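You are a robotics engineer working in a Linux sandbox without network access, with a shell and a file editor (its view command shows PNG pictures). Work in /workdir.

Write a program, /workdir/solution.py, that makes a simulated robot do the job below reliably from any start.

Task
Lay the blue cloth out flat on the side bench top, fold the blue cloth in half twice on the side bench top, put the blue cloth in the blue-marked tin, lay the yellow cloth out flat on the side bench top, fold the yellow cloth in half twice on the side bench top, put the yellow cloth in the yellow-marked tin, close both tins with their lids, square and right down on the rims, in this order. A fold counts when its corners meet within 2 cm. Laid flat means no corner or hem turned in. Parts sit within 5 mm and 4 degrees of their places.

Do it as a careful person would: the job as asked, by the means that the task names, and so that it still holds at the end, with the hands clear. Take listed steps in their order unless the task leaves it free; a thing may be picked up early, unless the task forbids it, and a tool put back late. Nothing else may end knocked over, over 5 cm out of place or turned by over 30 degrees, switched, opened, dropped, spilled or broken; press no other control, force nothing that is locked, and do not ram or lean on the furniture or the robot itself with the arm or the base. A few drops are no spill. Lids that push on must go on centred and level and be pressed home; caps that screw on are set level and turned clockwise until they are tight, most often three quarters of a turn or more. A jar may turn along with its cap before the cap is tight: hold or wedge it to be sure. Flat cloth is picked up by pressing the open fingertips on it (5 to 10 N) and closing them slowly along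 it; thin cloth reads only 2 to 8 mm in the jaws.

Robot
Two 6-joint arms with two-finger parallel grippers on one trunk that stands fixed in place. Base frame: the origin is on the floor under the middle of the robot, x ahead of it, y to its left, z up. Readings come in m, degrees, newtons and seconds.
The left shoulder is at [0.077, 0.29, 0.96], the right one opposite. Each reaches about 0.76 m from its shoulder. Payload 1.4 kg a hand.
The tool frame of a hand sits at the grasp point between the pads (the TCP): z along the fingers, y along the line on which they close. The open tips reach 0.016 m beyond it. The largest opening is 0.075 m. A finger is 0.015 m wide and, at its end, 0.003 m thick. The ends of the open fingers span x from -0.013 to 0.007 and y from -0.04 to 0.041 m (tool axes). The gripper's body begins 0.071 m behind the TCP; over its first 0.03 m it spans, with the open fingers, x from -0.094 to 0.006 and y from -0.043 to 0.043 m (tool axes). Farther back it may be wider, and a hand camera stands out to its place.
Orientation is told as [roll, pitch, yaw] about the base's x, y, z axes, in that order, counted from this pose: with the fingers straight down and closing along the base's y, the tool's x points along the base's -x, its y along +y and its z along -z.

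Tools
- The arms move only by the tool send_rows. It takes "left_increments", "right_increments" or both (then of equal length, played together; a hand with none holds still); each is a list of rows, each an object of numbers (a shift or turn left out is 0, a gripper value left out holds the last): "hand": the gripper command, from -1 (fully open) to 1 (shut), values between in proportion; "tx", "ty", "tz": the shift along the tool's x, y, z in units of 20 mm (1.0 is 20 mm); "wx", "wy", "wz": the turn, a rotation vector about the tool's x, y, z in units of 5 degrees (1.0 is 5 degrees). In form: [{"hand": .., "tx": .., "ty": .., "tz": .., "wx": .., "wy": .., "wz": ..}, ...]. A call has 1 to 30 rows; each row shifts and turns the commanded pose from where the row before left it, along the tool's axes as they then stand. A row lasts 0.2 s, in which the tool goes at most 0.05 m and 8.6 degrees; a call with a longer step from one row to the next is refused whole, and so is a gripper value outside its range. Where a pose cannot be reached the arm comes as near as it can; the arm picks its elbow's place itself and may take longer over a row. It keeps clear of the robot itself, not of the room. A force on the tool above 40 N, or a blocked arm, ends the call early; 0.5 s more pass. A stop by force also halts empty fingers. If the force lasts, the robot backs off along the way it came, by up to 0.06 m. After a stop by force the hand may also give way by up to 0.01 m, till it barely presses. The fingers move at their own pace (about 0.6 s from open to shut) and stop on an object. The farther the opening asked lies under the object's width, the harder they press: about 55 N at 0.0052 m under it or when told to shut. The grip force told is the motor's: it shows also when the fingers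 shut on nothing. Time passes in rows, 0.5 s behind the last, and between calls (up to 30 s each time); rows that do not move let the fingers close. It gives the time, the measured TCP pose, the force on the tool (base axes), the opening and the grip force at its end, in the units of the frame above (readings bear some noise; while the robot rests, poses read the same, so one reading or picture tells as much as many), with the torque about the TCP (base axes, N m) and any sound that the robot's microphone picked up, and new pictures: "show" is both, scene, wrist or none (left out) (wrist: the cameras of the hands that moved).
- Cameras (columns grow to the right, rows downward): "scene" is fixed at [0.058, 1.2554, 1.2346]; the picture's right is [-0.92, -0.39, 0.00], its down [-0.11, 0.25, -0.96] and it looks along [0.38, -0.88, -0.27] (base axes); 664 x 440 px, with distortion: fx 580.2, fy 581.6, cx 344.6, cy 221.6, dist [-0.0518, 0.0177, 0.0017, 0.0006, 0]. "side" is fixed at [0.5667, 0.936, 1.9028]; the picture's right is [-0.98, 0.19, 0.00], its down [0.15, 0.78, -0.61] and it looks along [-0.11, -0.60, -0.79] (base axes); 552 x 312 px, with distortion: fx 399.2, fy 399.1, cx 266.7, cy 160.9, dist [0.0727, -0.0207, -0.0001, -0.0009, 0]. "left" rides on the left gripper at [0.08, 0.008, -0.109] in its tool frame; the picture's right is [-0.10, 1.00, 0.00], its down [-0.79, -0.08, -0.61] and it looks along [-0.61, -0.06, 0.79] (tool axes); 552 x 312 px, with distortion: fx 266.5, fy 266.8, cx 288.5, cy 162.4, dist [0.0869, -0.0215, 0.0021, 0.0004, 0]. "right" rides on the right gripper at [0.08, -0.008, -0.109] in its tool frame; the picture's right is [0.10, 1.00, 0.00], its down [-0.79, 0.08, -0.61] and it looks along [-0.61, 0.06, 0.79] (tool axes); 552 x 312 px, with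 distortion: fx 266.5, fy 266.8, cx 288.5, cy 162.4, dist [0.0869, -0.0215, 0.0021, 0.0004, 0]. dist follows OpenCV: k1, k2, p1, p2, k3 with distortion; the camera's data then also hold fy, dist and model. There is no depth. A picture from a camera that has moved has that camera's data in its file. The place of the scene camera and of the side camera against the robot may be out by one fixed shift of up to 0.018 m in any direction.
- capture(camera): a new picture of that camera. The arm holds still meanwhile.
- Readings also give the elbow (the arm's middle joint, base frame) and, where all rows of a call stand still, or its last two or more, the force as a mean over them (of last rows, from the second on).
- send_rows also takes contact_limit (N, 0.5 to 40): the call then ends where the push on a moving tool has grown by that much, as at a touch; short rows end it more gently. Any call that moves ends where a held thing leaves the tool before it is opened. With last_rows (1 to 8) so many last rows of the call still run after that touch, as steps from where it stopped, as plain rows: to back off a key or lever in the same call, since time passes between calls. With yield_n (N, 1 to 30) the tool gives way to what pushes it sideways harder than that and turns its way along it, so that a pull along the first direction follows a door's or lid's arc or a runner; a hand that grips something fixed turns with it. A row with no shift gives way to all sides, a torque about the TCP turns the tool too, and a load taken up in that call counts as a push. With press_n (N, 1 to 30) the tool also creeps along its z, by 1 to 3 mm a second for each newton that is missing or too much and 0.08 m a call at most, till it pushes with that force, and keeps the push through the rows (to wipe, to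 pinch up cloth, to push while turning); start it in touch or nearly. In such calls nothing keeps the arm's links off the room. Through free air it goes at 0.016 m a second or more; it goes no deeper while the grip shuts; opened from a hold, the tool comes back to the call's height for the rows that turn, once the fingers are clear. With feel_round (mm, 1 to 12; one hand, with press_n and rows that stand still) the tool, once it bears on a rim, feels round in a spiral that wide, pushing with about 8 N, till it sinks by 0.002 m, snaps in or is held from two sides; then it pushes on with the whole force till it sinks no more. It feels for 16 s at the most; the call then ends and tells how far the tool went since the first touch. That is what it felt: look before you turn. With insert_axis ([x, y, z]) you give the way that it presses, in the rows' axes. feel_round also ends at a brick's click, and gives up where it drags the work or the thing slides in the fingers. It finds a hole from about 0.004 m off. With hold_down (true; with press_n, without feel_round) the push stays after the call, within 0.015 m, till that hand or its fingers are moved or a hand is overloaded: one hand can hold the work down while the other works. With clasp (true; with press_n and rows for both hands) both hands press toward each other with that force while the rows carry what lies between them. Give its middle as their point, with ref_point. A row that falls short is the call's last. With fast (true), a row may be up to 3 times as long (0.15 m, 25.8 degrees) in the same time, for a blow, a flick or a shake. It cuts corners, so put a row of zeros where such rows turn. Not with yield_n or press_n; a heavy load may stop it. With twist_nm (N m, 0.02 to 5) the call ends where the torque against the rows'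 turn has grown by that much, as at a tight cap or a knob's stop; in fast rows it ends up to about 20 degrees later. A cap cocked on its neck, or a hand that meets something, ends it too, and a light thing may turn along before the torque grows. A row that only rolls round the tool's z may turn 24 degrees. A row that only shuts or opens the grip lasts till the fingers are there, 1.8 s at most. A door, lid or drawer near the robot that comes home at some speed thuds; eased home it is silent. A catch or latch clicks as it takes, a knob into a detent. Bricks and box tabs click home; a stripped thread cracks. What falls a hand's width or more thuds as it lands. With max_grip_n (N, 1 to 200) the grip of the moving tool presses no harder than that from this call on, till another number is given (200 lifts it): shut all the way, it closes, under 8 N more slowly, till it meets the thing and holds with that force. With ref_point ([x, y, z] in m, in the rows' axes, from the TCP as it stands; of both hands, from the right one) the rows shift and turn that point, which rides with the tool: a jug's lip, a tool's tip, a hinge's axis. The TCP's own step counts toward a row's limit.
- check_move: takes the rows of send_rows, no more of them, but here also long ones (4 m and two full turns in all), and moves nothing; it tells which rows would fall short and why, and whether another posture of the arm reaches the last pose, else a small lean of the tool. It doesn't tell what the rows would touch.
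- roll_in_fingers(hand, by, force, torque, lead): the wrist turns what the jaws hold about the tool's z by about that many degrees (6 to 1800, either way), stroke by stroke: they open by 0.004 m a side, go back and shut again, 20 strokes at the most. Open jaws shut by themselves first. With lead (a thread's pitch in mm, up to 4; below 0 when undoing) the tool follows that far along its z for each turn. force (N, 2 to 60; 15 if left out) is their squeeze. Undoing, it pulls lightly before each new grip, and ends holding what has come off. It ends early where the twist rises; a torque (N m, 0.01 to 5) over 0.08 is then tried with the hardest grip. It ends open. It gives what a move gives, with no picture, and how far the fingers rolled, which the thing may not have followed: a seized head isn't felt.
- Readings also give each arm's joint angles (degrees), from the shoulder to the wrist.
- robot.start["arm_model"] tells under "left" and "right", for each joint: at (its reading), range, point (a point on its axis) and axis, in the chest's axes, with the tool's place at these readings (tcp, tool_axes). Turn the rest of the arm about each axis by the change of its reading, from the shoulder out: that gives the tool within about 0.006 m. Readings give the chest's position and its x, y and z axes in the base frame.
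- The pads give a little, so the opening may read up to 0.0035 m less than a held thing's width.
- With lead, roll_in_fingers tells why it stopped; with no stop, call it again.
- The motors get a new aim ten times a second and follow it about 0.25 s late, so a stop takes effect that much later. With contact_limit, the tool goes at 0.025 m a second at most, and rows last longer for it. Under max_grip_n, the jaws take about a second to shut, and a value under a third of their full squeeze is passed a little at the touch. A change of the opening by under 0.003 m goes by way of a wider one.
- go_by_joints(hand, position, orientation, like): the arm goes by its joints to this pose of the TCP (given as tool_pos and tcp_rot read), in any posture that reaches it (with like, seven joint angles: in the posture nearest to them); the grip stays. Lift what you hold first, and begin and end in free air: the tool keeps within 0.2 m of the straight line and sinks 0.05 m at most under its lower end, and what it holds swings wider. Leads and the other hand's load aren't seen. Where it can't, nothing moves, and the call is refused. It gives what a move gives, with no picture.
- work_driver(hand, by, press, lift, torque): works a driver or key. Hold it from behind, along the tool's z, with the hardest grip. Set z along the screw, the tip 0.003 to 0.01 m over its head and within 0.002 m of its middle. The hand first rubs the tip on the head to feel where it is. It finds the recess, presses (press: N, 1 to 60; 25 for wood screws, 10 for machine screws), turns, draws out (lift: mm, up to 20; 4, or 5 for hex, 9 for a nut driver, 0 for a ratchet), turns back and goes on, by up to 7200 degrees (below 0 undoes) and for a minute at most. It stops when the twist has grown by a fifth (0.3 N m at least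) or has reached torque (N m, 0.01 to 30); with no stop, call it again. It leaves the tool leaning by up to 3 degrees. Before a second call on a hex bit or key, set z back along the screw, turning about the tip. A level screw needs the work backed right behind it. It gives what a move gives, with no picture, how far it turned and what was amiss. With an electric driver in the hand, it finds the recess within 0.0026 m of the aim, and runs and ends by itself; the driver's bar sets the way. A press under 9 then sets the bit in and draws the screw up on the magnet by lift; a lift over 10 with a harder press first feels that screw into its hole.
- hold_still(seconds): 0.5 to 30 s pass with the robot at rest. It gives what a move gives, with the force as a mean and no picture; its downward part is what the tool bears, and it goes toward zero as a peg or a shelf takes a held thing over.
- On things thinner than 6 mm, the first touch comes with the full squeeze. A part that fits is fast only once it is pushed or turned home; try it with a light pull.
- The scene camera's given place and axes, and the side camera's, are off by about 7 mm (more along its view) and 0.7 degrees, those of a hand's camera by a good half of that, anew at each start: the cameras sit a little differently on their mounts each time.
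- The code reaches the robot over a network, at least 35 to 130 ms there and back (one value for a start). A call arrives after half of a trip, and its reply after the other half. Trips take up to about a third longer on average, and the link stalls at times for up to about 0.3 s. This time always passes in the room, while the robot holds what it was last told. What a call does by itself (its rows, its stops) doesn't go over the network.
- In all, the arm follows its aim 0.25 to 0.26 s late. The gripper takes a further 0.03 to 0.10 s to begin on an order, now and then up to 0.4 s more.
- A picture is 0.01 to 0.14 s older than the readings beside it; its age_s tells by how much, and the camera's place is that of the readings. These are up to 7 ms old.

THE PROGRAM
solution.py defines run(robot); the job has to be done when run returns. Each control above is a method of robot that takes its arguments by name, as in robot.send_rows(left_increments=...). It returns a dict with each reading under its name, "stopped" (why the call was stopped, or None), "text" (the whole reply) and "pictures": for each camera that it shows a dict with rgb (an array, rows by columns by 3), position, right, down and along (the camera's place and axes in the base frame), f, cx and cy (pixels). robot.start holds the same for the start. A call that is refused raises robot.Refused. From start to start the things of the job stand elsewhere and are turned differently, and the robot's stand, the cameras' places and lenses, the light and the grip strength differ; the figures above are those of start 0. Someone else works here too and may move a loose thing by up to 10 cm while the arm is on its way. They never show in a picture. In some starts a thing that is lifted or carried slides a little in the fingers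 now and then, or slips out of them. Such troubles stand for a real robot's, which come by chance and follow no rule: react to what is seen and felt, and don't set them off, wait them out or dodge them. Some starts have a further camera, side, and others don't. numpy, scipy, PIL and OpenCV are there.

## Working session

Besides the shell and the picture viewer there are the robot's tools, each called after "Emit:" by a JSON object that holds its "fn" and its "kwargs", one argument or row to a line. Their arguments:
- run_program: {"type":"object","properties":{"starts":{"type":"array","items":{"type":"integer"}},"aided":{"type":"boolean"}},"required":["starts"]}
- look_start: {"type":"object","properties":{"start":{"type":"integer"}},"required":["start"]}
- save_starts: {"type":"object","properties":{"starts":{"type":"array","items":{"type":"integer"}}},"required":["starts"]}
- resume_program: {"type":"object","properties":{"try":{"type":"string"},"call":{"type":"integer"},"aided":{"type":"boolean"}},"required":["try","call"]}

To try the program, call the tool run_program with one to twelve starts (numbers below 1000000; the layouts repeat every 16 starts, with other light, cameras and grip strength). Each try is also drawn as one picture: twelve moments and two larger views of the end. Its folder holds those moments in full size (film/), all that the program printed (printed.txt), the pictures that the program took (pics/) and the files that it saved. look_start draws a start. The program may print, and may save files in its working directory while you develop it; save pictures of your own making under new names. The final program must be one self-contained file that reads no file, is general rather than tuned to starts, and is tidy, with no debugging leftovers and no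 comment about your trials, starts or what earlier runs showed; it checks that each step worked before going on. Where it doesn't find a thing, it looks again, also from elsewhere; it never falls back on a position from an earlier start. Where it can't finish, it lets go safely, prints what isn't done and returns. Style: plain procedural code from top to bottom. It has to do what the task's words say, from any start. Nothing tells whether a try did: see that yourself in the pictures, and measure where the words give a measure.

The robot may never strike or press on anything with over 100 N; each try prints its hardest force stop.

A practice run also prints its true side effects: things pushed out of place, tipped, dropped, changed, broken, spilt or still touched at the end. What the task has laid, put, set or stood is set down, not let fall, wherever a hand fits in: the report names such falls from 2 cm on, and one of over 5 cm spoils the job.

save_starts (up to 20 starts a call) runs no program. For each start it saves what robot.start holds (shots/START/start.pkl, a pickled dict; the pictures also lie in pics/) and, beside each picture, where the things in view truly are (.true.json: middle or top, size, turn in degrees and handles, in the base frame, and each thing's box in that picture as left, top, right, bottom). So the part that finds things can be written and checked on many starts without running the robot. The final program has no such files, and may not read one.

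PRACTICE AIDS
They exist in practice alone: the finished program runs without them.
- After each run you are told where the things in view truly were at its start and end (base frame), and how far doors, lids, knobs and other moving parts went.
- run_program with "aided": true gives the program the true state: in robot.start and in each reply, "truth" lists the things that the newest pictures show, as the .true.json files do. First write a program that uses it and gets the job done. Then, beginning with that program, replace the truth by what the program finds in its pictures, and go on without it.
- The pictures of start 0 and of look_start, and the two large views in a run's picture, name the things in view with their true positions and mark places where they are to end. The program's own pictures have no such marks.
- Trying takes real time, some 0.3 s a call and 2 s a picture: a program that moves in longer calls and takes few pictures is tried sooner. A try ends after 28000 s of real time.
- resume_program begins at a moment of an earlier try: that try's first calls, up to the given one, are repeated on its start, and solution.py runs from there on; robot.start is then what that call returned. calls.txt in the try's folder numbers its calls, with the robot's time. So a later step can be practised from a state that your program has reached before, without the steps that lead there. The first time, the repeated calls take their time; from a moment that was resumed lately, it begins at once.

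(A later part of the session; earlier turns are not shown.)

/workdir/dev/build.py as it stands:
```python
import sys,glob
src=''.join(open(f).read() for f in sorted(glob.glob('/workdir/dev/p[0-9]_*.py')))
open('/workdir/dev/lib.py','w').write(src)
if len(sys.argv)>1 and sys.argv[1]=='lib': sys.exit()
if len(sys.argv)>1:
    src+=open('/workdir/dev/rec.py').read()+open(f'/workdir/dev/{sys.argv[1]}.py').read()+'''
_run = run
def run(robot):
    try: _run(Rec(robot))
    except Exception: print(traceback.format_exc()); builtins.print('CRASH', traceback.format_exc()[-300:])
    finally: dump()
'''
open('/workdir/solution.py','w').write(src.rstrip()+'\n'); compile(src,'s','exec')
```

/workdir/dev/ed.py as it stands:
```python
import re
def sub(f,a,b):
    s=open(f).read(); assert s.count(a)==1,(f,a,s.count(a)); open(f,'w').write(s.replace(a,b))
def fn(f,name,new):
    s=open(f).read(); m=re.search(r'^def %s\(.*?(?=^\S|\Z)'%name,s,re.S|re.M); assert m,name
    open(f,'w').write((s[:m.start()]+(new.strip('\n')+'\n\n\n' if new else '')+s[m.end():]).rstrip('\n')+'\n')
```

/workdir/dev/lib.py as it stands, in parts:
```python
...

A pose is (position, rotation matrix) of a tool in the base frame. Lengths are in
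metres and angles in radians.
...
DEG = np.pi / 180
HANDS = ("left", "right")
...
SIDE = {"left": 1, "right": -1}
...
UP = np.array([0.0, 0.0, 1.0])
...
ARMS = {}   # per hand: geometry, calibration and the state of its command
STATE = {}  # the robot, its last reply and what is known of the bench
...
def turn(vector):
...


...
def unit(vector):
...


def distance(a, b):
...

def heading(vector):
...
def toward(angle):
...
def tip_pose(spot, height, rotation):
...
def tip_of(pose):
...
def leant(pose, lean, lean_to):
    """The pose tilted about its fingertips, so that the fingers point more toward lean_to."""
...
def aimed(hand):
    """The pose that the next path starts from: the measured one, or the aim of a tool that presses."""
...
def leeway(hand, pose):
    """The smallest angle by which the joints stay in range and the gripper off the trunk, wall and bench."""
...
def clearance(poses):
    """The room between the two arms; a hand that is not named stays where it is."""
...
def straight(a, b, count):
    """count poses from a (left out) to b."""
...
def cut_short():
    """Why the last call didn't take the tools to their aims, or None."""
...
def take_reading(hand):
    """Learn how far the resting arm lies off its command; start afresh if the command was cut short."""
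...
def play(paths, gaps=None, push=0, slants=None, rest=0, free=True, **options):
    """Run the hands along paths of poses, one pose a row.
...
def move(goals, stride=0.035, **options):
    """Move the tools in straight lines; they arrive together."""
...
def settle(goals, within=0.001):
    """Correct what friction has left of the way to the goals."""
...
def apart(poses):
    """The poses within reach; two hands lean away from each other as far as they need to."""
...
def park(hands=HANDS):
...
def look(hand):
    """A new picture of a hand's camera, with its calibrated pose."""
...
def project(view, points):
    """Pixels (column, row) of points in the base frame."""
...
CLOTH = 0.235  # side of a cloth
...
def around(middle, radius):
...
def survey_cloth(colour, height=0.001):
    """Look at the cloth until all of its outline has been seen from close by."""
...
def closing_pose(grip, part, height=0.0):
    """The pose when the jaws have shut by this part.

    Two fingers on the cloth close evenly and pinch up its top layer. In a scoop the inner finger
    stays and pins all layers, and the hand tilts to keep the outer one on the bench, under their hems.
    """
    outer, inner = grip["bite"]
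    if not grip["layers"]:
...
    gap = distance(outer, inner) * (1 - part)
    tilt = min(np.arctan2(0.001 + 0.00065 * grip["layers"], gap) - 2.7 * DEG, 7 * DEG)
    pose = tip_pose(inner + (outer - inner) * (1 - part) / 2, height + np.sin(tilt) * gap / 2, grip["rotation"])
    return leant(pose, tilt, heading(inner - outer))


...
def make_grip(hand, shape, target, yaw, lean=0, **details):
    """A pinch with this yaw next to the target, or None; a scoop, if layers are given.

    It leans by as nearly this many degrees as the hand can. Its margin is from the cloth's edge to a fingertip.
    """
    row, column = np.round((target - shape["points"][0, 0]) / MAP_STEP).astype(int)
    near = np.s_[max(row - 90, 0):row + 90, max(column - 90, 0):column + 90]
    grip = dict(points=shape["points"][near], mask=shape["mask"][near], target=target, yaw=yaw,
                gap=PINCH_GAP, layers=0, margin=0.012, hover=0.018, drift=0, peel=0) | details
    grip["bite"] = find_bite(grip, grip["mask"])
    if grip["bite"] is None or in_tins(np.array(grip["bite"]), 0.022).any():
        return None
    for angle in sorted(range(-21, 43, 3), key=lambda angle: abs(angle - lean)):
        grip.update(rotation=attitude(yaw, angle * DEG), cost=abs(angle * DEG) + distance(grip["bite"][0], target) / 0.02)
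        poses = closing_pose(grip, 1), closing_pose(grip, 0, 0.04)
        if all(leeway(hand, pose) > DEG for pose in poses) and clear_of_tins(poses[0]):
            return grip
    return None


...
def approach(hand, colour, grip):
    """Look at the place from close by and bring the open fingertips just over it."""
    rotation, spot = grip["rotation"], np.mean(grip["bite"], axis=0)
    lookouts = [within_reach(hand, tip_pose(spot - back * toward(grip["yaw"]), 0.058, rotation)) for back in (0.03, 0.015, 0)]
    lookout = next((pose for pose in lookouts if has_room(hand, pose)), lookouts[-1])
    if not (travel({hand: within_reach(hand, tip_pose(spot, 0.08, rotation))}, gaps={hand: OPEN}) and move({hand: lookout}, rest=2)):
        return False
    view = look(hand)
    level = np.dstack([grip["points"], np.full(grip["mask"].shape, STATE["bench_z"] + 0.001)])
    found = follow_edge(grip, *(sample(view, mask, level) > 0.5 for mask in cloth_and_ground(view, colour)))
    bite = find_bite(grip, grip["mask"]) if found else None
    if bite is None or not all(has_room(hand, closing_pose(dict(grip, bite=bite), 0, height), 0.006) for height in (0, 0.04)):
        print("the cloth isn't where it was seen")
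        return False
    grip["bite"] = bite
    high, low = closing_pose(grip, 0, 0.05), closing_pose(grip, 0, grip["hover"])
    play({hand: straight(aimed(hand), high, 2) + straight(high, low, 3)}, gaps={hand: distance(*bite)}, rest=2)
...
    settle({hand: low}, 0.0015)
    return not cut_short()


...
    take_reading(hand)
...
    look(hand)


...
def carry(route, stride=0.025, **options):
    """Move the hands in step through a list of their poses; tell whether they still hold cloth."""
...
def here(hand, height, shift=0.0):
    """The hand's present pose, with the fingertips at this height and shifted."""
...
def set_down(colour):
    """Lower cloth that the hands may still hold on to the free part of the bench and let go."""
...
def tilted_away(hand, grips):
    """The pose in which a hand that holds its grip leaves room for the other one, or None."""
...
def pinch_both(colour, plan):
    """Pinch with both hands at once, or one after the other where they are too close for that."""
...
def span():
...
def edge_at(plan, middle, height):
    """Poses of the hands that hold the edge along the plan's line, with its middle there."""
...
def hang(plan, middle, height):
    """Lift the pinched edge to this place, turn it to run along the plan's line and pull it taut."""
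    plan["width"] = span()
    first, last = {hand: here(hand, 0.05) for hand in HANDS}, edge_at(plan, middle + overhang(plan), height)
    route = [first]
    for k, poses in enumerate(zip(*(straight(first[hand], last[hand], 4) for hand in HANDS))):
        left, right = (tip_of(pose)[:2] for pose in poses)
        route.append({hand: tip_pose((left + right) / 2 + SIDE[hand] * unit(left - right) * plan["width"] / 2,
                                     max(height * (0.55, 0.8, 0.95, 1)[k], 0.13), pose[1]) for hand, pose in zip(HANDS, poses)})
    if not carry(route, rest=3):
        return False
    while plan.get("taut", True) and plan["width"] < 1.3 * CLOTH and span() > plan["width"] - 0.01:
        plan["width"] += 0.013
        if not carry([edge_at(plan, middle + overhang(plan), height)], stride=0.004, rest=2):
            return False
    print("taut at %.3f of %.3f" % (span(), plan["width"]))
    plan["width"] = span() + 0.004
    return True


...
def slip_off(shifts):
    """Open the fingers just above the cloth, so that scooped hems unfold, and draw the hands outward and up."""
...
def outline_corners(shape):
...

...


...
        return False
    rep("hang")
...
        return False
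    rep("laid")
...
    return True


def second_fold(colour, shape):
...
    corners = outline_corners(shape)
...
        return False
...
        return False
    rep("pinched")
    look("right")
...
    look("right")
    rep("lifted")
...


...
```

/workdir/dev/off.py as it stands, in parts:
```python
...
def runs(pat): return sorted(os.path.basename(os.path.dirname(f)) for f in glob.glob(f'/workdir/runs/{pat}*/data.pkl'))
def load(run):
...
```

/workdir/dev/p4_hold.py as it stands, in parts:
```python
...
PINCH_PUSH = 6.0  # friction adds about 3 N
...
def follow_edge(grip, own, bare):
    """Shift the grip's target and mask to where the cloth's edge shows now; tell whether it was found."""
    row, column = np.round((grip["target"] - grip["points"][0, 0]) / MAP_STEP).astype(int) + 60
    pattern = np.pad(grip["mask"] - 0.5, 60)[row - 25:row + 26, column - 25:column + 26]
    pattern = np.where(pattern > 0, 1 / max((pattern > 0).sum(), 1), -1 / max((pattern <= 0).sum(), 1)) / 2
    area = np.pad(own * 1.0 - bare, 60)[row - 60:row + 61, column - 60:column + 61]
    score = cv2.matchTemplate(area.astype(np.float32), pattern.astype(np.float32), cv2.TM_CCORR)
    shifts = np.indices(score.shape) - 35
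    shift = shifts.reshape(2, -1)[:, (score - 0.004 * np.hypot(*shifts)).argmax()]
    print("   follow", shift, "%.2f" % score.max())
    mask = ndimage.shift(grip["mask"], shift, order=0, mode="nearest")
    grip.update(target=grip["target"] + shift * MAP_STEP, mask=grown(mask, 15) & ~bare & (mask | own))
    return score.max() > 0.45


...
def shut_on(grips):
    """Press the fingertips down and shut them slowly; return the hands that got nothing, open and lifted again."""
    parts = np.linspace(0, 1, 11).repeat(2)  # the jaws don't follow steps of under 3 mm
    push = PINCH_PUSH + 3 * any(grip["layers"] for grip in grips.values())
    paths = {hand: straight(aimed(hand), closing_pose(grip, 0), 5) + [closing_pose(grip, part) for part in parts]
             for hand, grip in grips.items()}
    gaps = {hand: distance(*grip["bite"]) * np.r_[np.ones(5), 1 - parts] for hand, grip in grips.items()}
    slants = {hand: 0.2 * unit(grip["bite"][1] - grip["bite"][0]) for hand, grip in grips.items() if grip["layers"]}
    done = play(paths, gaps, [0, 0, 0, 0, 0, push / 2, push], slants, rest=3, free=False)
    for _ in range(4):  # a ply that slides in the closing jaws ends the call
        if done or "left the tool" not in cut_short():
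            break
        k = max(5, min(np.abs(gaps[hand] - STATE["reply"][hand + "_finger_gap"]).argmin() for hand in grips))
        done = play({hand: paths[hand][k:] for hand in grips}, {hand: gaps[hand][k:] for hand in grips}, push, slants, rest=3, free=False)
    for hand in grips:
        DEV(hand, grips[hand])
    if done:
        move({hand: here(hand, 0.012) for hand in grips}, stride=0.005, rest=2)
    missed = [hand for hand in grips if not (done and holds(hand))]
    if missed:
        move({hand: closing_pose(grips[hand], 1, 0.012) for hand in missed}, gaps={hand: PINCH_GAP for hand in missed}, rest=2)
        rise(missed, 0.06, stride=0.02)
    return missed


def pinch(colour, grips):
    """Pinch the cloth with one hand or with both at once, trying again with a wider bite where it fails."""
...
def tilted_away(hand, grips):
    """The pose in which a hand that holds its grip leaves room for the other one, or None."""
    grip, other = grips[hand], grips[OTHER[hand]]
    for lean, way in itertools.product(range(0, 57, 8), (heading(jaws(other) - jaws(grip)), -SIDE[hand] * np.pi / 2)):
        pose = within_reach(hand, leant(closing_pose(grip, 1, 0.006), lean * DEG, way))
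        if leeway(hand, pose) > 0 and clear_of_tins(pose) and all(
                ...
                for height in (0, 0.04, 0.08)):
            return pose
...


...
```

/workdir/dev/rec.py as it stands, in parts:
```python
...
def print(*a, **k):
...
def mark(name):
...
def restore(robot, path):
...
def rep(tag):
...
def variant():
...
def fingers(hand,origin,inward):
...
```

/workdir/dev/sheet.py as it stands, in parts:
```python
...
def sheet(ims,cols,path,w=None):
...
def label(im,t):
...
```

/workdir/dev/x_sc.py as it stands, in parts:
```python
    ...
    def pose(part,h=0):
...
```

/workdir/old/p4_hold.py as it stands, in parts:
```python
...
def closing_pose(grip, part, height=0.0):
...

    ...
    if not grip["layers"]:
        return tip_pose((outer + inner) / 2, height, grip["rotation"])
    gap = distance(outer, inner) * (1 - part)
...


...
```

```bash
cd /workdir/dev; cp p6_fold.py ../old/p6_d.py
python3 - <<'E'
from ed import *
fn('p6_fold.py','second_fold','''
def side_middle(shape, ends):
    """The point of the outline that lies half way between two corners."""
    return shape["outline"][np.linalg.norm(shape["outline"] - ends[:, None], axis=2).max(0).argmin()]


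def lay_doubled(plan, middle, way):
    """Lift the cloth by its middle line, so that it hangs doubled, and lay it around middle with the corners trailing."""
    last = middle + way * 0.045
    if not hang(plan, last - way * plan["run"], 0.135):
        return False
    rep("hang")
    if not carry([edge_at(plan, last - way * back, up) for back, up in (
            (plan["run"] - 0.005, 0.115), (0.09, 0.085), (0.03, 0.03), (0.012, 0.012), (0, 0.008))], stride=0.012):
        return False
    rep("laid")
    slip_off(dict.fromkeys(HANDS, way * 0.025))
    return True


def second_fold(colour, shape):
    """Lift the doubled cloth by the middles of its crease and of its lower hem, and lay it down."""
    corners = outline_corners(shape)
    hem, crease = side_middle(shape, corners[[0, 3]]), side_middle(shape, corners[[1, 2]])
    yaw = heading(corners[2] + corners[3] - corners[0] - corners[1]) - np.pi / 2
    grips = dict(left=make_grip("left", shape, crease, yaw, -12, margin=V["cm"], drift=toward(yaw) * V["pull"]),
                 right=make_grip("right", shape, hem, yaw, 27, margin=V["nm"], peel=V["peel"]))
    print("grips", [g and (round(g["yaw"] / DEG), round(np.arccos(-g["rotation"][2, 2]) / DEG)) for g in grips.values()])
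    if not (all(grips.values()) and tilted_away("left", grips)):
        return False
    plan = dict(grips=grips, first="left", line=toward(45 * DEG), run=0.14, taut=V["taut"],
                rotations={hand: turn((45 * DEG - yaw) * UP) @ grip["rotation"] for hand, grip in grips.items()})
    if not pinch_both(colour, plan):
        return False
    rep("pinched")
    look("right")
    carry([{hand: here(hand, 0.05) for hand in HANDS}], stride=0.012, rest=2)
    look("right")
    rep("lifted")
    return lay_doubled(plan, np.array(V["mid"]), toward(-45 * DEG))
''')
sub('p4_hold.py','return tip_pose((outer + inner) / 2, height, grip["rotation"])','return tip_pose((outer + inner) / 2 + grip["drift"] * min(2 * part, 1), height, grip["rotation"])')
sub('p4_hold.py','hover=0.018) | details','hover=0.018, drift=0, peel=0) | details')
sub('p4_hold.py','''    settle({hand: low}, 0.0015)
    return not cut_short()
''','''    if grip["peel"]:
        push_back(hand, low, toward(grip["yaw"]), grip["peel"])
    settle({hand: low}, 0.0015)
    return not cut_short()


def push_back(hand, pose, way, length):
    """From a pose over a doubled hem, push the upper layer back so that the lower one shows, and return."""
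    first, last = (tip_pose(tip_of(pose)[:2] + way * ahead, 0, pose[1]) for ahead in (0.018, 0.018 + length))
    play({hand: [here(hand, 0.018, way * 0.018)] * 2 + straight(here(hand, 0.018, way * 0.018), first, 3) + [first] + straight(first, last, 6)},
         push=[0, 0, 0, 0, 2, 4], slants={hand: 0.6 * way}, rest=2, free=False)
    print("  pushed", fingers(hand, tip_of(first)[:2], way))
    take_reading(hand)
    play({hand: straight(aimed(hand), here(hand, 0.025), 3) + [(pose[0] + 0.007 * UP, pose[1])] * 2 + [pose]}, rest=2)
    look(hand)
''')
sub('p4_hold.py','while plan["width"] < 1.3 * CLOTH and span()','while plan.get("taut", True) and plan["width"] < 1.3 * CLOTH and span()')
E
cat > x_f2.py <<'E'

def run(robot):
    global V
    restore(robot,'056_start0/mark_282.pkl'); colour='blue'
    V=dict(cm=.005,nm=.004,pull=0,peel=.02,taut=False,mid=(.40,.09)); V.update(variant())
    ok=second_fold(colour,STATE['shape']); print('ok',ok); set_down(colour); rep('fold2'); park(['right'])
    STATE['cloths'][colour]=around(np.array(V['mid']),0.09)
    STATE['shape']=survey_cloth(colour); mark('fold2')
E
cat > t_f2.py <<'E'
from off import *
import lib
d=pickle.load(open('/workdir/runs/056_start0/mark_282.pkl','rb')); ARMS.update(d['ARMS']); STATE.update(d['STATE'])
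shape=STATE['shape']; corners=outline_corners(shape); print(corners, STATE['near'], STATE['tins'], ARMS['left']['base'])
hem, crease = side_middle(shape, corners[[0, 3]]), side_middle(shape, corners[[1, 2]])
yaw = heading(corners[2] + corners[3] - corners[0] - corners[1]) - np.pi / 2
grips = dict(left=make_grip("left", shape, crease, yaw, -12, margin=.005), right=make_grip("right", shape, hem, yaw, 27, margin=.004))
print(hem,crease,[g and (round(g["yaw"] / DEG), round(np.arccos(-g["rotation"][2, 2]) / DEG)) for g in grips.values()])
t=tilted_away('left',grips); print(t and t[1][:,2])
if t:
  plan=dict(line=toward(45*DEG),width=distance(*map(jaws,grips.values())),rotations={hand: turn((45 * DEG - yaw) * UP) @ grip["rotation"] for hand, grip in grips.items()})
  way=toward(-45*DEG); last=np.array([.40,.09])+way*.045
  first=dict(left=tip_pose(tip_of(t),.05,t[1]),right=closing_pose(grips['right'],1,.05)); L=edge_at(plan,last-way*.14,.135)
  route=[first]
  for k, poses in enumerate(zip(*(straight(first[hand], L[hand], 4) for hand in HANDS))):
        left, right = (tip_of(pose)[:2] for pose in poses)
        route.append({hand: tip_pose((left + right) / 2 + SIDE[hand] * unit(left - right) * plan["width"] / 2,.13, pose[1]) for hand, pose in zip(HANDS, poses)})
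  route+=[edge_at(plan,last-way*b,u) for b,u in ((.09,.085),(.03,.03),(0,.008))]
  for g in route:
    a=apart(g); print({h:(np.round(a[h][1][:,2],2),round(leeway(h,a[h])/DEG)) for h in HANDS},'%.0f'%(clearance(a)*1e3))
E
python3 build.py x_f2; python3 t_f2.py
```

```text
[[ 0.337 -0.05 ]
 [ 0.452 -0.044]
 [ 0.429  0.197]
 [ 0.327  0.193]] 0.268507403626085 {'blue': array([ 0.404, -0.219]), 'yellow': array([ 0.585, -0.218])} [0.06 0.3  0.96]
[0.328 0.072] [0.446 0.077] [(4, 3), (4, 24)]
[-0.052 -0.744 -0.666]
{'left': (array([-0.05, -0.74, -0.67]), 9), 'right': (array([ 0.41,  0.03, -0.91]), 2)} 37
{'left': (array([-0.15, -0.64, -0.76]), 22), 'right': (array([ 0.57,  0.14, -0.81]), 7)} 36
{'left': (array([-0.14, -0.5 , -0.85]), 24), 'right': (array([ 0.54,  0.24, -0.81]), 7)} 32
{'left': (array([-0.15, -0.35, -0.93]), 24), 'right': (array([ 0.48,  0.33, -0.81]), 7)} 30
{'left': (array([-0.18, -0.18, -0.97]), 21), 'right': (array([ 0.42,  0.42, -0.81]), 8)} 31
{'left': (array([-0.18, -0.18, -0.97]), 20), 'right': (array([ 0.42,  0.42, -0.81]), 6)} 29
{'left': (array([-0.22, -0.22, -0.95]), 10), 'right': (array([ 0.44,  0.44, -0.78]), 10)} 42
{'left': (array([-0.16, -0.25, -0.96]), 5), 'right': (array([ 0.44,  0.44, -0.78]), 6)} 35
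```

```bash
cd /workdir/dev; printf 'peel=.02\n' > queue.txt; python3 build.py x_f2
```

```text
(no output)
```

Emit:
{"fn": "resume_program", "kwargs": {
  "try": "056_start0",
  "call": 282,
  "aided": true
}}

```text
start 0: the program ran to its end; ended at 665 s after 47 calls; force stops 0; side effects: none; picture: runs/059_start0/film.png
truly, at the start (base frame, m): blue cloth middle [0.391, 0.293, 0.744], its own corners [[0.364, 0.39, 0.733], [0.393, 0.325, 0.731], [0.427, 0.254, 0.742], [0.334, 0.336, 0.731]], 29% lying open; side bench top top [0.534, -0.04, 0.73], turned -90.0 degrees; blue-marked tin top [0.404, -0.22, 0.733], turned -90.0 degrees; yellow cloth middle [0.631, 0.311, 0.746], its own corners [[0.539, 0.385, 0.738], [0.576, 0.339, 0.731], [0.733, 0.276, 0.731], [0.698, 0.356, 0.732]], 30% lying open; yellow-marked tin top [0.586, -0.22, 0.733], turned -90.0 degrees; square tin lid middle [0.395, -0.431, 0.747], turned -93.0 degrees; square tin lid middle [0.638, -0.43, 0.747], turned 92.0 degrees; strapped tin pair middle [0.495, -0.22, 0.75], turned -90.0 degrees
truly, at the end (base frame, m): blue cloth middle [0.403, 0.077, 0.735], its own corners [[0.355, -0.042, 0.731], [0.36, -0.028, 0.732], [0.355, 0.198, 0.738], [0.358, 0.199, 0.735]], 45% lying open; side bench top top [0.534, -0.04, 0.73], turned -90.0 degrees; blue-marked tin top [0.404, -0.22, 0.733], turned -90.0 degrees; yellow cloth middle [0.631, 0.311, 0.746], its own corners [[0.539, 0.385, 0.738], [0.576, 0.339, 0.731], [0.733, 0.276, 0.731], [0.698, 0.356, 0.732]], 30% lying open; yellow-marked tin top [0.586, -0.22, 0.733], turned -90.0 degrees; square tin lid middle [0.395, -0.431, 0.747], turned -93.0 degrees; square tin lid middle [0.638, -0.43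, 0.747], turned 92.0 degrees; strapped tin pair middle [0.495, -0.22, 0.75], turned -90.0 degrees
```

```bash
cd /workdir/dev; ./L 059 . 200; python3 off.py '059*' "True" 4 400
```

```text
== 059_start0
[0] VARIANT peel=.02
[0] grips [(4, 3), (4, 24)]
[3] follow [ 2 -1] 0.99
[8] pinch left [0.45 0.08] yaw 4 lean 3 corner 1 off 152 gap 1.8 tilt -0.4 outer -2,-0.7 inner -0,-0.7 F 1,9 T -0.02
[13] follow [ 3 -1] 0.97
[15] pushed gap 33.5 tilt 0.8 outer 27,3.1 inner 27,3.5 F -3,4 T 0.04
[22] pinch right [0.33 0.07] yaw 4 lean 24 corner 1 off 100 gap 0.0 tilt -0.1 outer 0,2.4 inner 0,2.4 F 0,10 T -0.03
[29] follow [11 22] 0.97
[29] the cloth isn't where it was seen
[29] ok False
[33] fold2 pairs 4 [354,199,5]+[-3,-1,3] 15 [353,-42,1]+[5,14,1] top 27 0.45
[47] cpu 2
```

View /workdir/view/a.png

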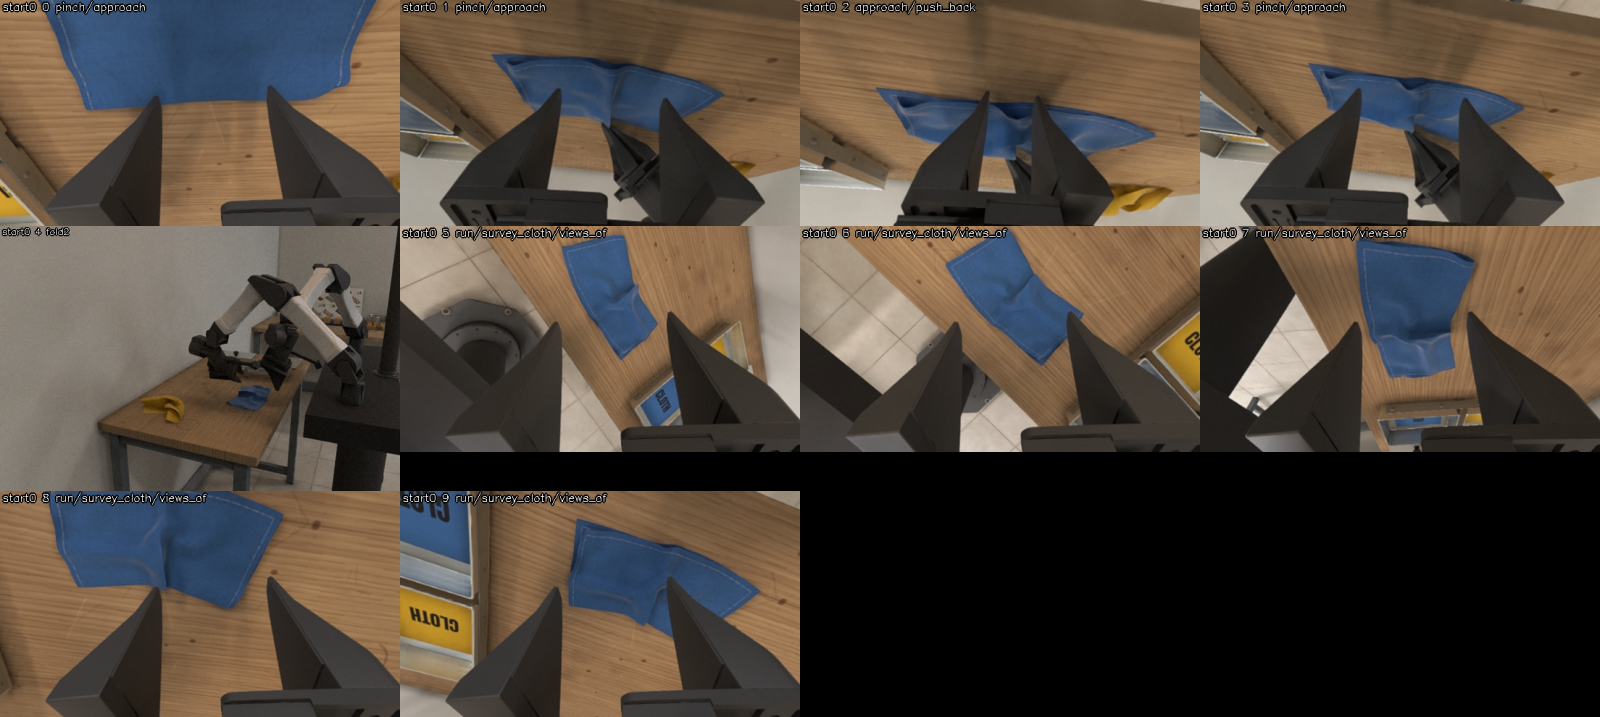

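```bash
cd /workdir/dev; cat > big.py <<'E'
from off import *
# big.py RUN cond cols px [w h]: wide crops round the fingertips
ims=[]
for r in sum([runs(p) for p in sys.argv[1].split(',')],[]):
    D=load(r)
    for i,v in enumerate(D['views']):
        if v['hand'] in HANDS and eval(sys.argv[2],dict(r=r,i=i,tag=v['tag'],cam=v['hand'],call=v['call'],col=v.get('colour'))):
            c,w=project(v,tip_of(v['tool'])).astype(int); a,b=(int(x) for x in sys.argv[5:7]) if len(sys.argv)>5 else (160,70)
            im=v['rgb'][max(w-b-20,0):w+b-20,c-a:c+a].astype(float); im*=200/np.percentile(im.max(2),90)
            ims.append(label(cv2.resize(np.clip(im,0,255).astype(np.uint8),(640,640*b//a),interpolation=cv2.INTER_CUBIC),r[:4]+r[9:]+' %d '%v['call']+v['tag'][-20:]))
sheet(ims,int(sys.argv[3]),'/workdir/view/a.png',int(sys.argv[4]))
E
python3 big.py 059 "i in (1,2,3)" 2 700
```

```text
(no output)
```

View /workdir/view/a.png

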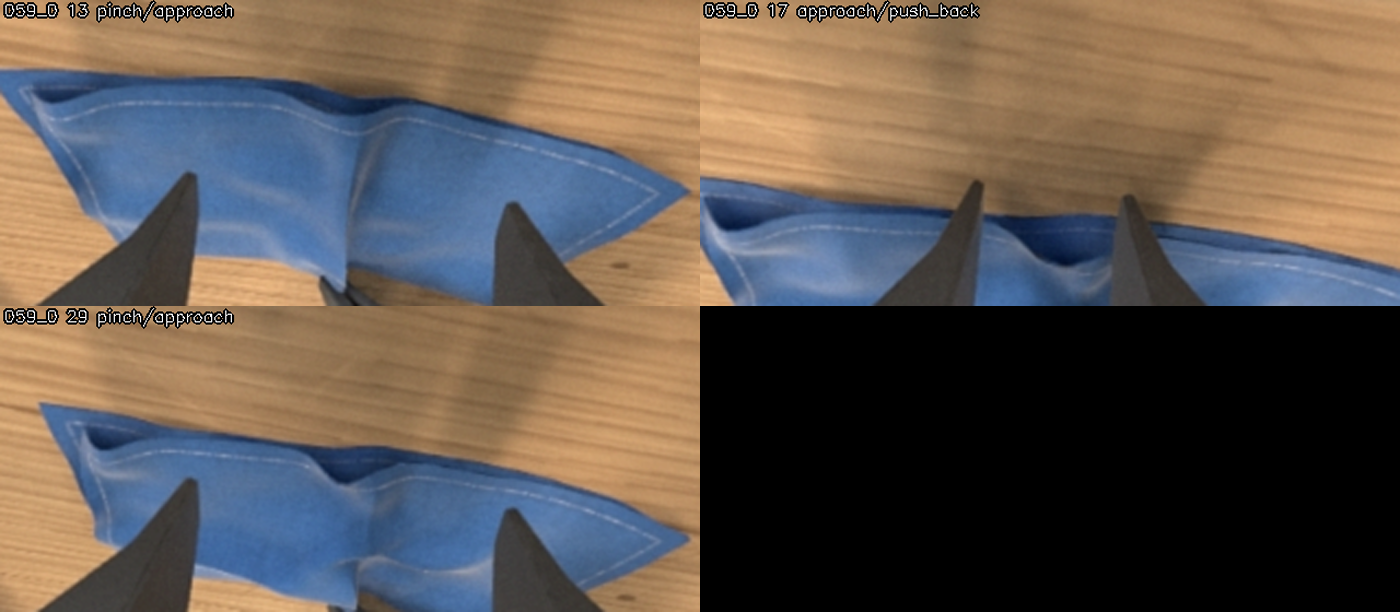

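```bash
cd /workdir/dev
python3 - <<'E'
from ed import *
sub('p4_hold.py','leant(closing_pose(grip, 1, 0.006), lean * DEG, way))','leant(closing_pose(grip, 1, grip.get("aloft", 0.006)), lean * DEG, way))')
sub('p6_fold.py','margin=V["cm"], drift','margin=V["cm"], aloft=V["aloft"], gap=V["cg"], drift')
sub('p6_fold.py','margin=V["nm"], peel','margin=V["nm"], gap=V["ng"], peel')
sub('p6_fold.py','''    rep("lifted")
    return lay_doubled''','''    rep("lifted")
    if V["stop"]: return 0/0
    return lay_doubled''')
sub('x_f2.py','peel=.02,','peel=0,aloft=.006,cg=.034,ng=.034,stop=0,')
E
printf 'aloft=.03,nm=.012,ng=.05\n' > queue.txt; python3 build.py x_f2
```

```text
(no output)
```

Emit:
{"fn": "resume_program", "kwargs": {
  "try": "056_start0",
  "call": 282,
  "aided": true
}}

```text
start 0: the program ran to its end; ended at 669 s after 46 calls; force stops 0; side effects: none; picture: runs/060_start0/film.png
truly, at the start (base frame, m): blue cloth middle [0.391, 0.293, 0.744], its own corners [[0.364, 0.39, 0.733], [0.393, 0.325, 0.731], [0.427, 0.254, 0.742], [0.334, 0.336, 0.731]], 29% lying open; side bench top top [0.534, -0.04, 0.73], turned -90.0 degrees; blue-marked tin top [0.404, -0.22, 0.733], turned -90.0 degrees; yellow cloth middle [0.631, 0.311, 0.746], its own corners [[0.539, 0.385, 0.738], [0.576, 0.339, 0.731], [0.733, 0.276, 0.731], [0.698, 0.356, 0.732]], 30% lying open; yellow-marked tin top [0.586, -0.22, 0.733], turned -90.0 degrees; square tin lid middle [0.395, -0.431, 0.747], turned -93.0 degrees; square tin lid middle [0.638, -0.43, 0.747], turned 92.0 degrees; strapped tin pair middle [0.495, -0.22, 0.75], turned -90.0 degrees
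truly, at the end (base frame, m): blue cloth middle [0.407, 0.096, 0.739], its own corners [[0.37, 0.116, 0.731], [0.35, 0.042, 0.736], [0.32, 0.084, 0.731], [0.353, 0.166, 0.747]], 29% lying open; side bench top top [0.534, -0.04, 0.73], turned -90.0 degrees; blue-marked tin top [0.404, -0.22, 0.733], turned -90.0 degrees; yellow cloth middle [0.631, 0.311, 0.746], its own corners [[0.539, 0.385, 0.738], [0.576, 0.339, 0.731], [0.733, 0.276, 0.731], [0.698, 0.356, 0.732]], 30% lying open; yellow-marked tin top [0.586, -0.22, 0.733], turned -90.0 degrees; square tin lid middle [0.395, -0.431, 0.747], turned -93.0 degrees; square tin lid middle [0.638, -0.43, 0.747], turned 92.0 degrees; strapped tin pair middle [0.495, -0.22, 0.75], turned -90.0 degrees
```

```bash
cd /workdir/dev; ./L 060 . 200; python3 big.py 060 "cam=='right'" 3 520 160 80
```

```text
== 060_start0
[0] VARIANT aloft=.03,nm=.012,ng=.05
[0] grips [(4, 3), (4, 27)]
[3] follow [2 0] 0.99
[9] pinch left [0.45 0.08] yaw 4 lean 3 corner 1 off 150 gap 1.6 tilt 0.6 outer -0,-0.5 inner 1,-0.5 F 2,11 T -0.07
[14] follow [16 0] 0.96
[20] pinch right [0.34 0.07] yaw 4 lean 27 corner 1 off 81 gap 8.0 tilt -0.3 outer -5,3.4 inner 3,3.4 F 0,10 T -0.01
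[22] pinched pairs 6 [342,177,5]+[-5,-1,3] 19 [350,-34,1]+[1,19,1] top 37 0.41 [445,78,28]1.6 [357,69,9]7.7
[26] lifted pairs 29 [342,170,7]+[-20,-20,-4] 31 [350,-30,1]+[-7,30,0] top 68 0.39 [443,78,47]1.6 [358,69,50]7.7
[27] taut at 0.086 of 0.085
[28] hang all 89 at [320,139] [[42,0,1],[-23,-26,55],[-38,-5,35],[19,31,0]] top 159 0.15 [365,187,137]1.6 [302,130,139]2.4
[30] laid all 120 at [347,102] [[20,14,1],[5,-57,12],[-28,-20,1],[3,63,18]] top 40 0.27 [464,90,12]1.6 [399,33,18]2.7
[33] ok True
[34] fold2 all 125 at [345,102] [[22,14,1],[2,-60,6],[-28,-18,1],[4,64,17]] top 39 0.29
[46] cpu 2
```

View /workdir/view/a.png

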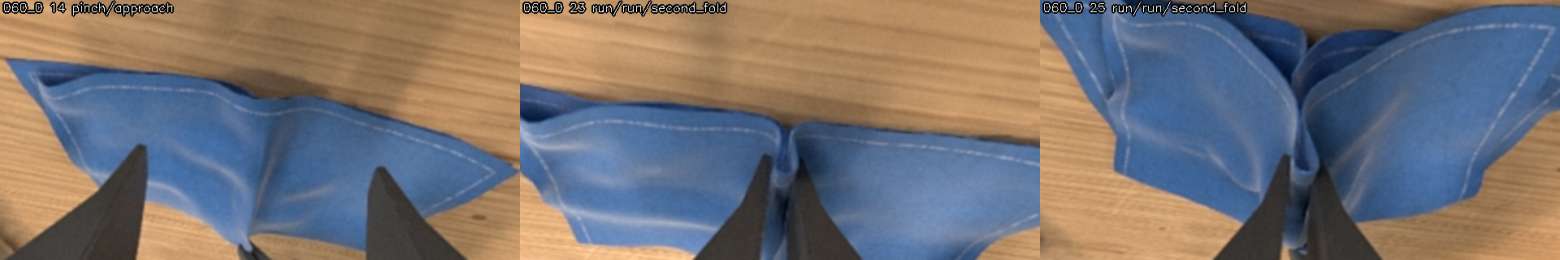

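```bash
cd /workdir/dev; python3 - <<'E'
from ed import *
sub('p6_fold.py','''    rep("lifted")
    if V["stop"]: return 0/0
''','''    c = np.array(rep("lifted")["own_corners"]); d = np.linalg.norm(c[:, None] - c, axis=2) + np.eye(4)
    if V["stop"] or d.min(1).min() > 0.022: return 0/0
''')
E
printf 'aloft=.03,nm=.008,ng=.034\naloft=.03,nm=.008,ng=.064\n' > queue.txt; python3 build.py x_f2
```

```text
(no output)
```

Emit:
{"fn": "resume_program", "kwargs": {
  "try": "056_start0",
  "call": 282,
  "aided": true
}}

```text
start 0: the program ran to its end; ended at 626 s after 25 calls; force stops 0; side effects: blue polisher is still touched; picture: runs/061_start0/film.png
truly, at the start (base frame, m): blue cloth middle [0.391, 0.293, 0.744], its own corners [[0.364, 0.39, 0.733], [0.393, 0.325, 0.731], [0.427, 0.254, 0.742], [0.334, 0.336, 0.731]], 29% lying open; side bench top top [0.534, -0.04, 0.73], turned -90.0 degrees; blue-marked tin top [0.404, -0.22, 0.733], turned -90.0 degrees; yellow cloth middle [0.631, 0.311, 0.746], its own corners [[0.539, 0.385, 0.738], [0.576, 0.339, 0.731], [0.733, 0.276, 0.731], [0.698, 0.356, 0.732]], 30% lying open; yellow-marked tin top [0.586, -0.22, 0.733], turned -90.0 degrees; square tin lid middle [0.395, -0.431, 0.747], turned -93.0 degrees; square tin lid middle [0.638, -0.43, 0.747], turned 92.0 degrees; strapped tin pair middle [0.495, -0.22, 0.75], turned -90.0 degrees
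truly, at the end (base frame, m): blue cloth middle [0.391, 0.08, 0.747], its own corners [[0.353, -0.041, 0.731], [0.333, 0.013, 0.732], [0.317, 0.164, 0.731], [0.344, 0.189, 0.739]], 43% lying open; side bench top top [0.534, -0.04, 0.73], turned -90.0 degrees; blue-marked tin top [0.404, -0.22, 0.733], turned -90.0 degrees; yellow cloth middle [0.631, 0.311, 0.746], its own corners [[0.539, 0.385, 0.738], [0.576, 0.339, 0.731], [0.733, 0.276, 0.731], [0.698, 0.356, 0.732]], 30% lying open; yellow-marked tin top [0.586, -0.22, 0.733], turned -90.0 degrees; square tin lid middle [0.395, -0.431, 0.747], turned -93.0 degrees; square tin lid middle [0.638, -0.43, 0.747], turned 92.0 degrees; strapped tin pair middle [0.495, -0.22, 0.75], turned -90.0 degrees
CRASH    ok=second_fold(colour,STATE['shape']); print('ok',ok); set_down(colour); rep('fold2'); park(['right'])
  File "solution.py", line 1528, in second_fold
    if V["stop"] or d.min(1).min() > 0.022: return 0/0
                                                   ~^~
ZeroDivisionError: division by zero
```

Emit:
{"fn": "resume_program", "kwargs": {
  "try": "056_start0",
  "call": 282,
  "aided": true
}}

```text
start 0: the program ran to its end; ended at 636 s after 25 calls; force stops 0; side effects: blue polisher is still touched; picture: runs/062_start0/film.png
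truly, at the start (base frame, m): blue cloth middle [0.391, 0.293, 0.744], its own corners [[0.364, 0.39, 0.733], [0.393, 0.325, 0.731], [0.427, 0.254, 0.742], [0.334, 0.336, 0.731]], 29% lying open; side bench top top [0.534, -0.04, 0.73], turned -90.0 degrees; blue-marked tin top [0.404, -0.22, 0.733], turned -90.0 degrees; yellow cloth middle [0.631, 0.311, 0.746], its own corners [[0.539, 0.385, 0.738], [0.576, 0.339, 0.731], [0.733, 0.276, 0.731], [0.698, 0.356, 0.732]], 30% lying open; yellow-marked tin top [0.586, -0.22, 0.733], turned -90.0 degrees; square tin lid middle [0.395, -0.431, 0.747], turned -93.0 degrees; square tin lid middle [0.638, -0.43, 0.747], turned 92.0 degrees; strapped tin pair middle [0.495, -0.22, 0.75], turned -90.0 degrees
truly, at the end (base frame, m): blue cloth middle [0.388, 0.077, 0.75], its own corners [[0.337, -0.016, 0.731], [0.339, 0.007, 0.732], [0.314, 0.144, 0.733], [0.333, 0.163, 0.736]], 36% lying open; side bench top top [0.534, -0.04, 0.73], turned -90.0 degrees; blue-marked tin top [0.404, -0.22, 0.733], turned -90.0 degrees; yellow cloth middle [0.631, 0.311, 0.746], its own corners [[0.539, 0.385, 0.738], [0.576, 0.339, 0.731], [0.733, 0.276, 0.731], [0.698, 0.356, 0.732]], 30% lying open; yellow-marked tin top [0.586, -0.22, 0.733], turned -90.0 degrees; square tin lid middle [0.395, -0.431, 0.747], turned -93.0 degrees; square tin lid middle [0.638, -0.43, 0.747], turned 92.0 degrees; strapped tin pair middle [0.495, -0.22, 0.75], turned -90.0 degrees
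CRASH    ok=second_fold(colour,STATE['shape']); print('ok',ok); set_down(colour); rep('fold2'); park(['right'])
  File "solution.py", line 1528, in second_fold
    if V["stop"] or d.min(1).min() > 0.022: return 0/0
                                                   ~^~
ZeroDivisionError: division by zero
```

```bash
cd /workdir/dev; ./L '06[12]' "^\[" 200; python3 big.py 061,062 "cam=='right'" 3 520 160 80
```

```text
== 061_start0
[0] VARIANT aloft=.03,nm=.008,ng=.034
[0] grips [(4, 3), (4, 27)]
[3] follow [ 2 -1] 0.99
[8] pinch left [0.45 0.08] yaw 4 lean 3 corner 1 off 150 gap 1.2 tilt 0.1 outer -1,-0.7 inner 0,-0.7 F 1,9 T -0.03
[13] follow [ 8 -1] 0.98
[19] pinch right [0.34 0.07] yaw 4 lean 27 corner 1 off 66 gap 1.8 tilt 0.2 outer 0,3.8 inner 2,3.8 F -1,10 T 0.00
[21] pinched pairs 28 [340,193,8]+[-21,-18,-5] 49 [349,-44,1]+[-12,48,0] top 37 0.45 [443,78,27]1.2 [346,74,13]1.8
[25] lifted pairs 38 [341,189,9]+[-27,-25,-8] 58 [351,-41,1]+[-20,54,1] top 62 0.43 [442,78,46]1.2 [346,74,50]1.8
[25] Traceback (most recent call last):
[25] cpu 1
== 062_start0
[0] VARIANT aloft=.03,nm=.008,ng=.064
[0] grips [(4, 3), (4, 27)]
[3] follow [2 0] 0.99
[8] pinch left [0.45 0.08] yaw 4 lean 3 corner 1 off 150 gap 1.6 tilt -0.2 outer -1,-0.8 inner 1,-0.8 F -0,10 T -0.04
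[13] follow [9 1] 0.99
[19] pinch right [0.34 0.07] yaw 4 lean 27 corner 1 off 74 gap 6.2 tilt -1.3 outer -9,4.0 inner -3,3.8 F 2,9 T 0.00
[21] pinched pairs 23 [340,182,6]+[-18,-14,-1] 20 [338,-24,1]+[3,20,1] top 36 0.41 [443,79,26]1.6 [349,77,13]2.6
[25] lifted pairs 27 [330,163,7]+[-19,-19,-4] 23 [335,-16,1]+[2,23,2] top 70 0.36 [441,80,45]1.6 [348,75,48]2.6
[25] Traceback (most recent call last):
[25] cpu 1
```

View /workdir/view/a.png

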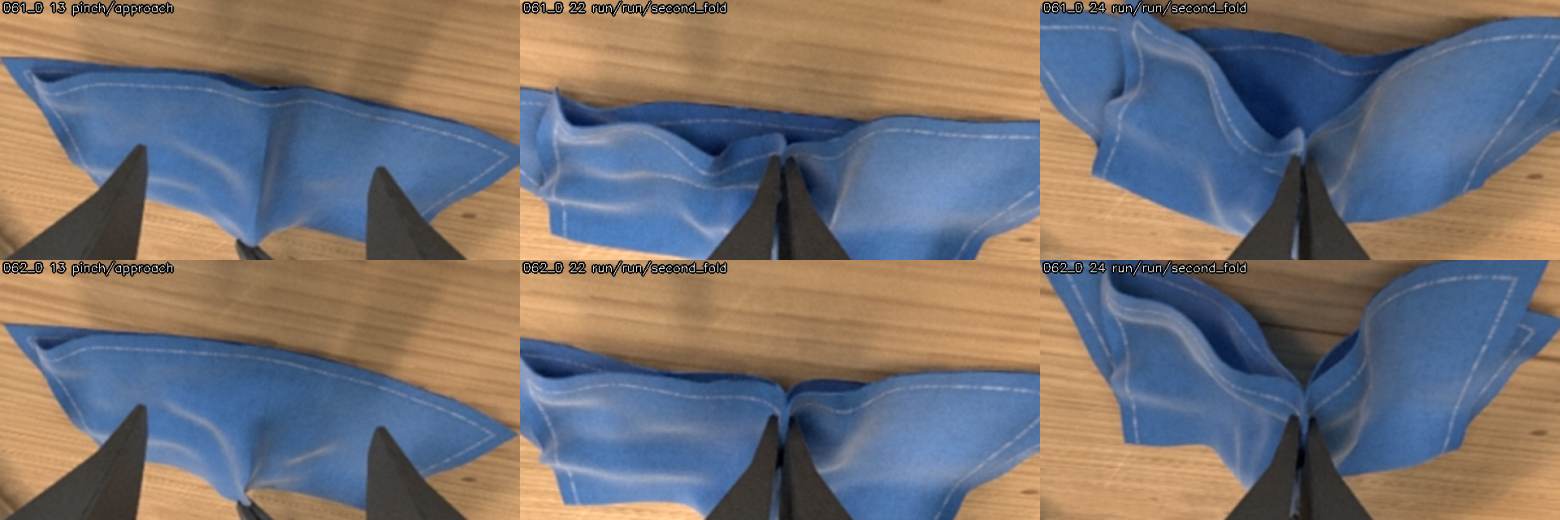

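```bash
cd /workdir/dev
cp p6_fold.py ../old/p6_e.py; cp p4_hold.py ../old/p4_e.py
python3 - <<'E'
from ed import *
fn('p4_hold.py','push_back','')
sub('p4_hold.py','''    if grip["peel"]:
        push_back(hand, low, toward(grip["yaw"]), grip["peel"])
''','')
sub('p4_hold.py',' + grip["drift"] * min(2 * part, 1)','')
sub('p4_hold.py','hover=0.018, drift=0, peel=0)','hover=0.018, push=PINCH_PUSH)')
sub('p4_hold.py','grip.get("aloft", 0.006)','0.006')
sub('p4_hold.py','''    parts = np.linspace(0, 1, 11).repeat(2)  # the jaws don't follow steps of under 3 mm
    push = PINCH_PUSH + 3 * any(grip["layers"] for grip in grips.values())
''','''    steps = int(min(grip["gap"] for grip in grips.values()) / 0.0033)  # the jaws don't follow shorter ones
    parts, push = np.linspace(0, 1, steps + 1).repeat(2), max(grip["push"] for grip in grips.values())
''')
sub('p4_hold.py','''    pattern = np.where(pattern > 0, 1 / max((pattern > 0).sum(), 1), -1 / max((pattern <= 0).sum(), 1)) / 2
''','''    if pattern.min() > 0:
        return not np.pad(bare, 60)[row - 35:row + 36, column - 35:column + 36].mean() > 0.1
    pattern = np.where(pattern > 0, 1 / max((pattern > 0).sum(), 1), -1 / (pattern <= 0).sum()) / 2
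''')
fn('p6_fold.py','second_fold','''
def second_fold(colour, shape):
    """Lift the doubled cloth by a wide pinch in its middle, which takes both layers, and lay it down."""
    corners, hand = outline_corners(shape), V["hand"]
    hem, crease = side_middle(shape, corners[[0, 3]]), side_middle(shape, corners[[1, 2]])
    yaw = heading(corners[2] + corners[3] - corners[0] - corners[1]) - np.pi / 2
    grip = make_grip(hand, shape, hem + (crease - hem) * V["part"], yaw, gap=V["gap"], push=V["push"])
    if not (grip and pinch(colour, {hand: grip})):
        return False
    rep("pinched")
    look(hand)
    carry([{hand: here(hand, 0.05)}], stride=0.012, rest=2)
    look(hand)
    c = np.array(rep("lifted")["own_corners"]); d = np.linalg.norm(c[:, None] - c, axis=2) + np.eye(4)
    if V["stop"] or d.min(1).min() > 0.03: return None
    way = np.array([0, -1])
    last, rotation = np.array(V["mid"]) + way * 0.03, turn(-yaw * UP) @ grip["rotation"]
    route = [{hand: leant(tip_pose(last - way * back, up, rotation), roll * DEG, heading(-way))} for back, up, roll in (
        (0.13, 0.115, 0), (0.125, 0.095, 0), (0.06, 0.065, 15), (0.02, 0.03, 35), (0, 0.01, 45), (-0.02, 0.026, 45), (-0.04, 0.05, 40), (-0.04, 0.09, 10))]
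    carry([{hand: here(hand, 0.115)}, route[0]], stride=0.015, rest=2)
    rep("hang")
    look(hand)
    carry(route[1:5], stride=0.012, rest=1)
    rep("laid")
    move({hand: here(hand, 0.016)}, gaps={hand: 0.02}, rest=2, free=False)
    carry(route[5:], stride=0.012)
    return True
''')
E
cat > x_f2.py <<'E'

def run(robot):
    global V
    restore(robot,'056_start0/mark_282.pkl'); colour='blue'
    V=dict(hand='left',part=.5,gap=.064,push=6,stop=0,mid=(.39,.06)); V.update(variant())
    ok=second_fold(colour,STATE['shape']); print('ok',ok)
    if not ok: return
    set_down(colour); rep('fold2'); park(['right'])
    STATE['cloths'][colour]=around(np.array(V['mid']),0.09)
    STATE['shape']=survey_cloth(colour); mark('fold2')
E
printf 'push=9\n' > queue.txt; python3 build.py x_f2
```

```text
(no output)
```

Emit:
{"fn": "resume_program", "kwargs": {
  "try": "056_start0",
  "call": 282,
  "aided": true
}}

```text
start 0: the program ran to its end; ended at 640 s after 35 calls; force stops 0; side effects: none; picture: runs/063_start0/film.png
truly, at the start (base frame, m): blue cloth middle [0.391, 0.293, 0.744], its own corners [[0.364, 0.39, 0.733], [0.393, 0.325, 0.731], [0.427, 0.254, 0.742], [0.334, 0.336, 0.731]], 29% lying open; side bench top top [0.534, -0.04, 0.73], turned -90.0 degrees; blue-marked tin top [0.404, -0.22, 0.733], turned -90.0 degrees; yellow cloth middle [0.631, 0.311, 0.746], its own corners [[0.539, 0.385, 0.738], [0.576, 0.339, 0.731], [0.733, 0.276, 0.731], [0.698, 0.356, 0.732]], 30% lying open; yellow-marked tin top [0.586, -0.22, 0.733], turned -90.0 degrees; square tin lid middle [0.395, -0.431, 0.747], turned -93.0 degrees; square tin lid middle [0.638, -0.43, 0.747], turned 92.0 degrees; strapped tin pair middle [0.495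, -0.22, 0.75], turned -90.0 degrees
truly, at the end (base frame, m): blue cloth middle [0.399, 0.062, 0.736], its own corners [[0.334, 0.112, 0.733], [0.339, 0.107, 0.732], [0.344, 0.123, 0.737], [0.369, 0.13, 0.746]], 27% lying open; side bench top top [0.534, -0.04, 0.73], turned -90.0 degrees; blue-marked tin top [0.404, -0.22, 0.733], turned -90.0 degrees; yellow cloth middle [0.631, 0.311, 0.746], its own corners [[0.539, 0.385, 0.738], [0.576, 0.339, 0.731], [0.733, 0.276, 0.731], [0.698, 0.356, 0.732]], 30% lying open; yellow-marked tin top [0.586, -0.22, 0.733], turned -90.0 degrees; square tin lid middle [0.395, -0.431, 0.747], turned -93.0 degrees; square tin lid middle [0.638, -0.43, 0.747], turned 92.0 degrees; strapped tin pair middle [0.495, -0.22, 0.75], turned -90.0 degrees
```

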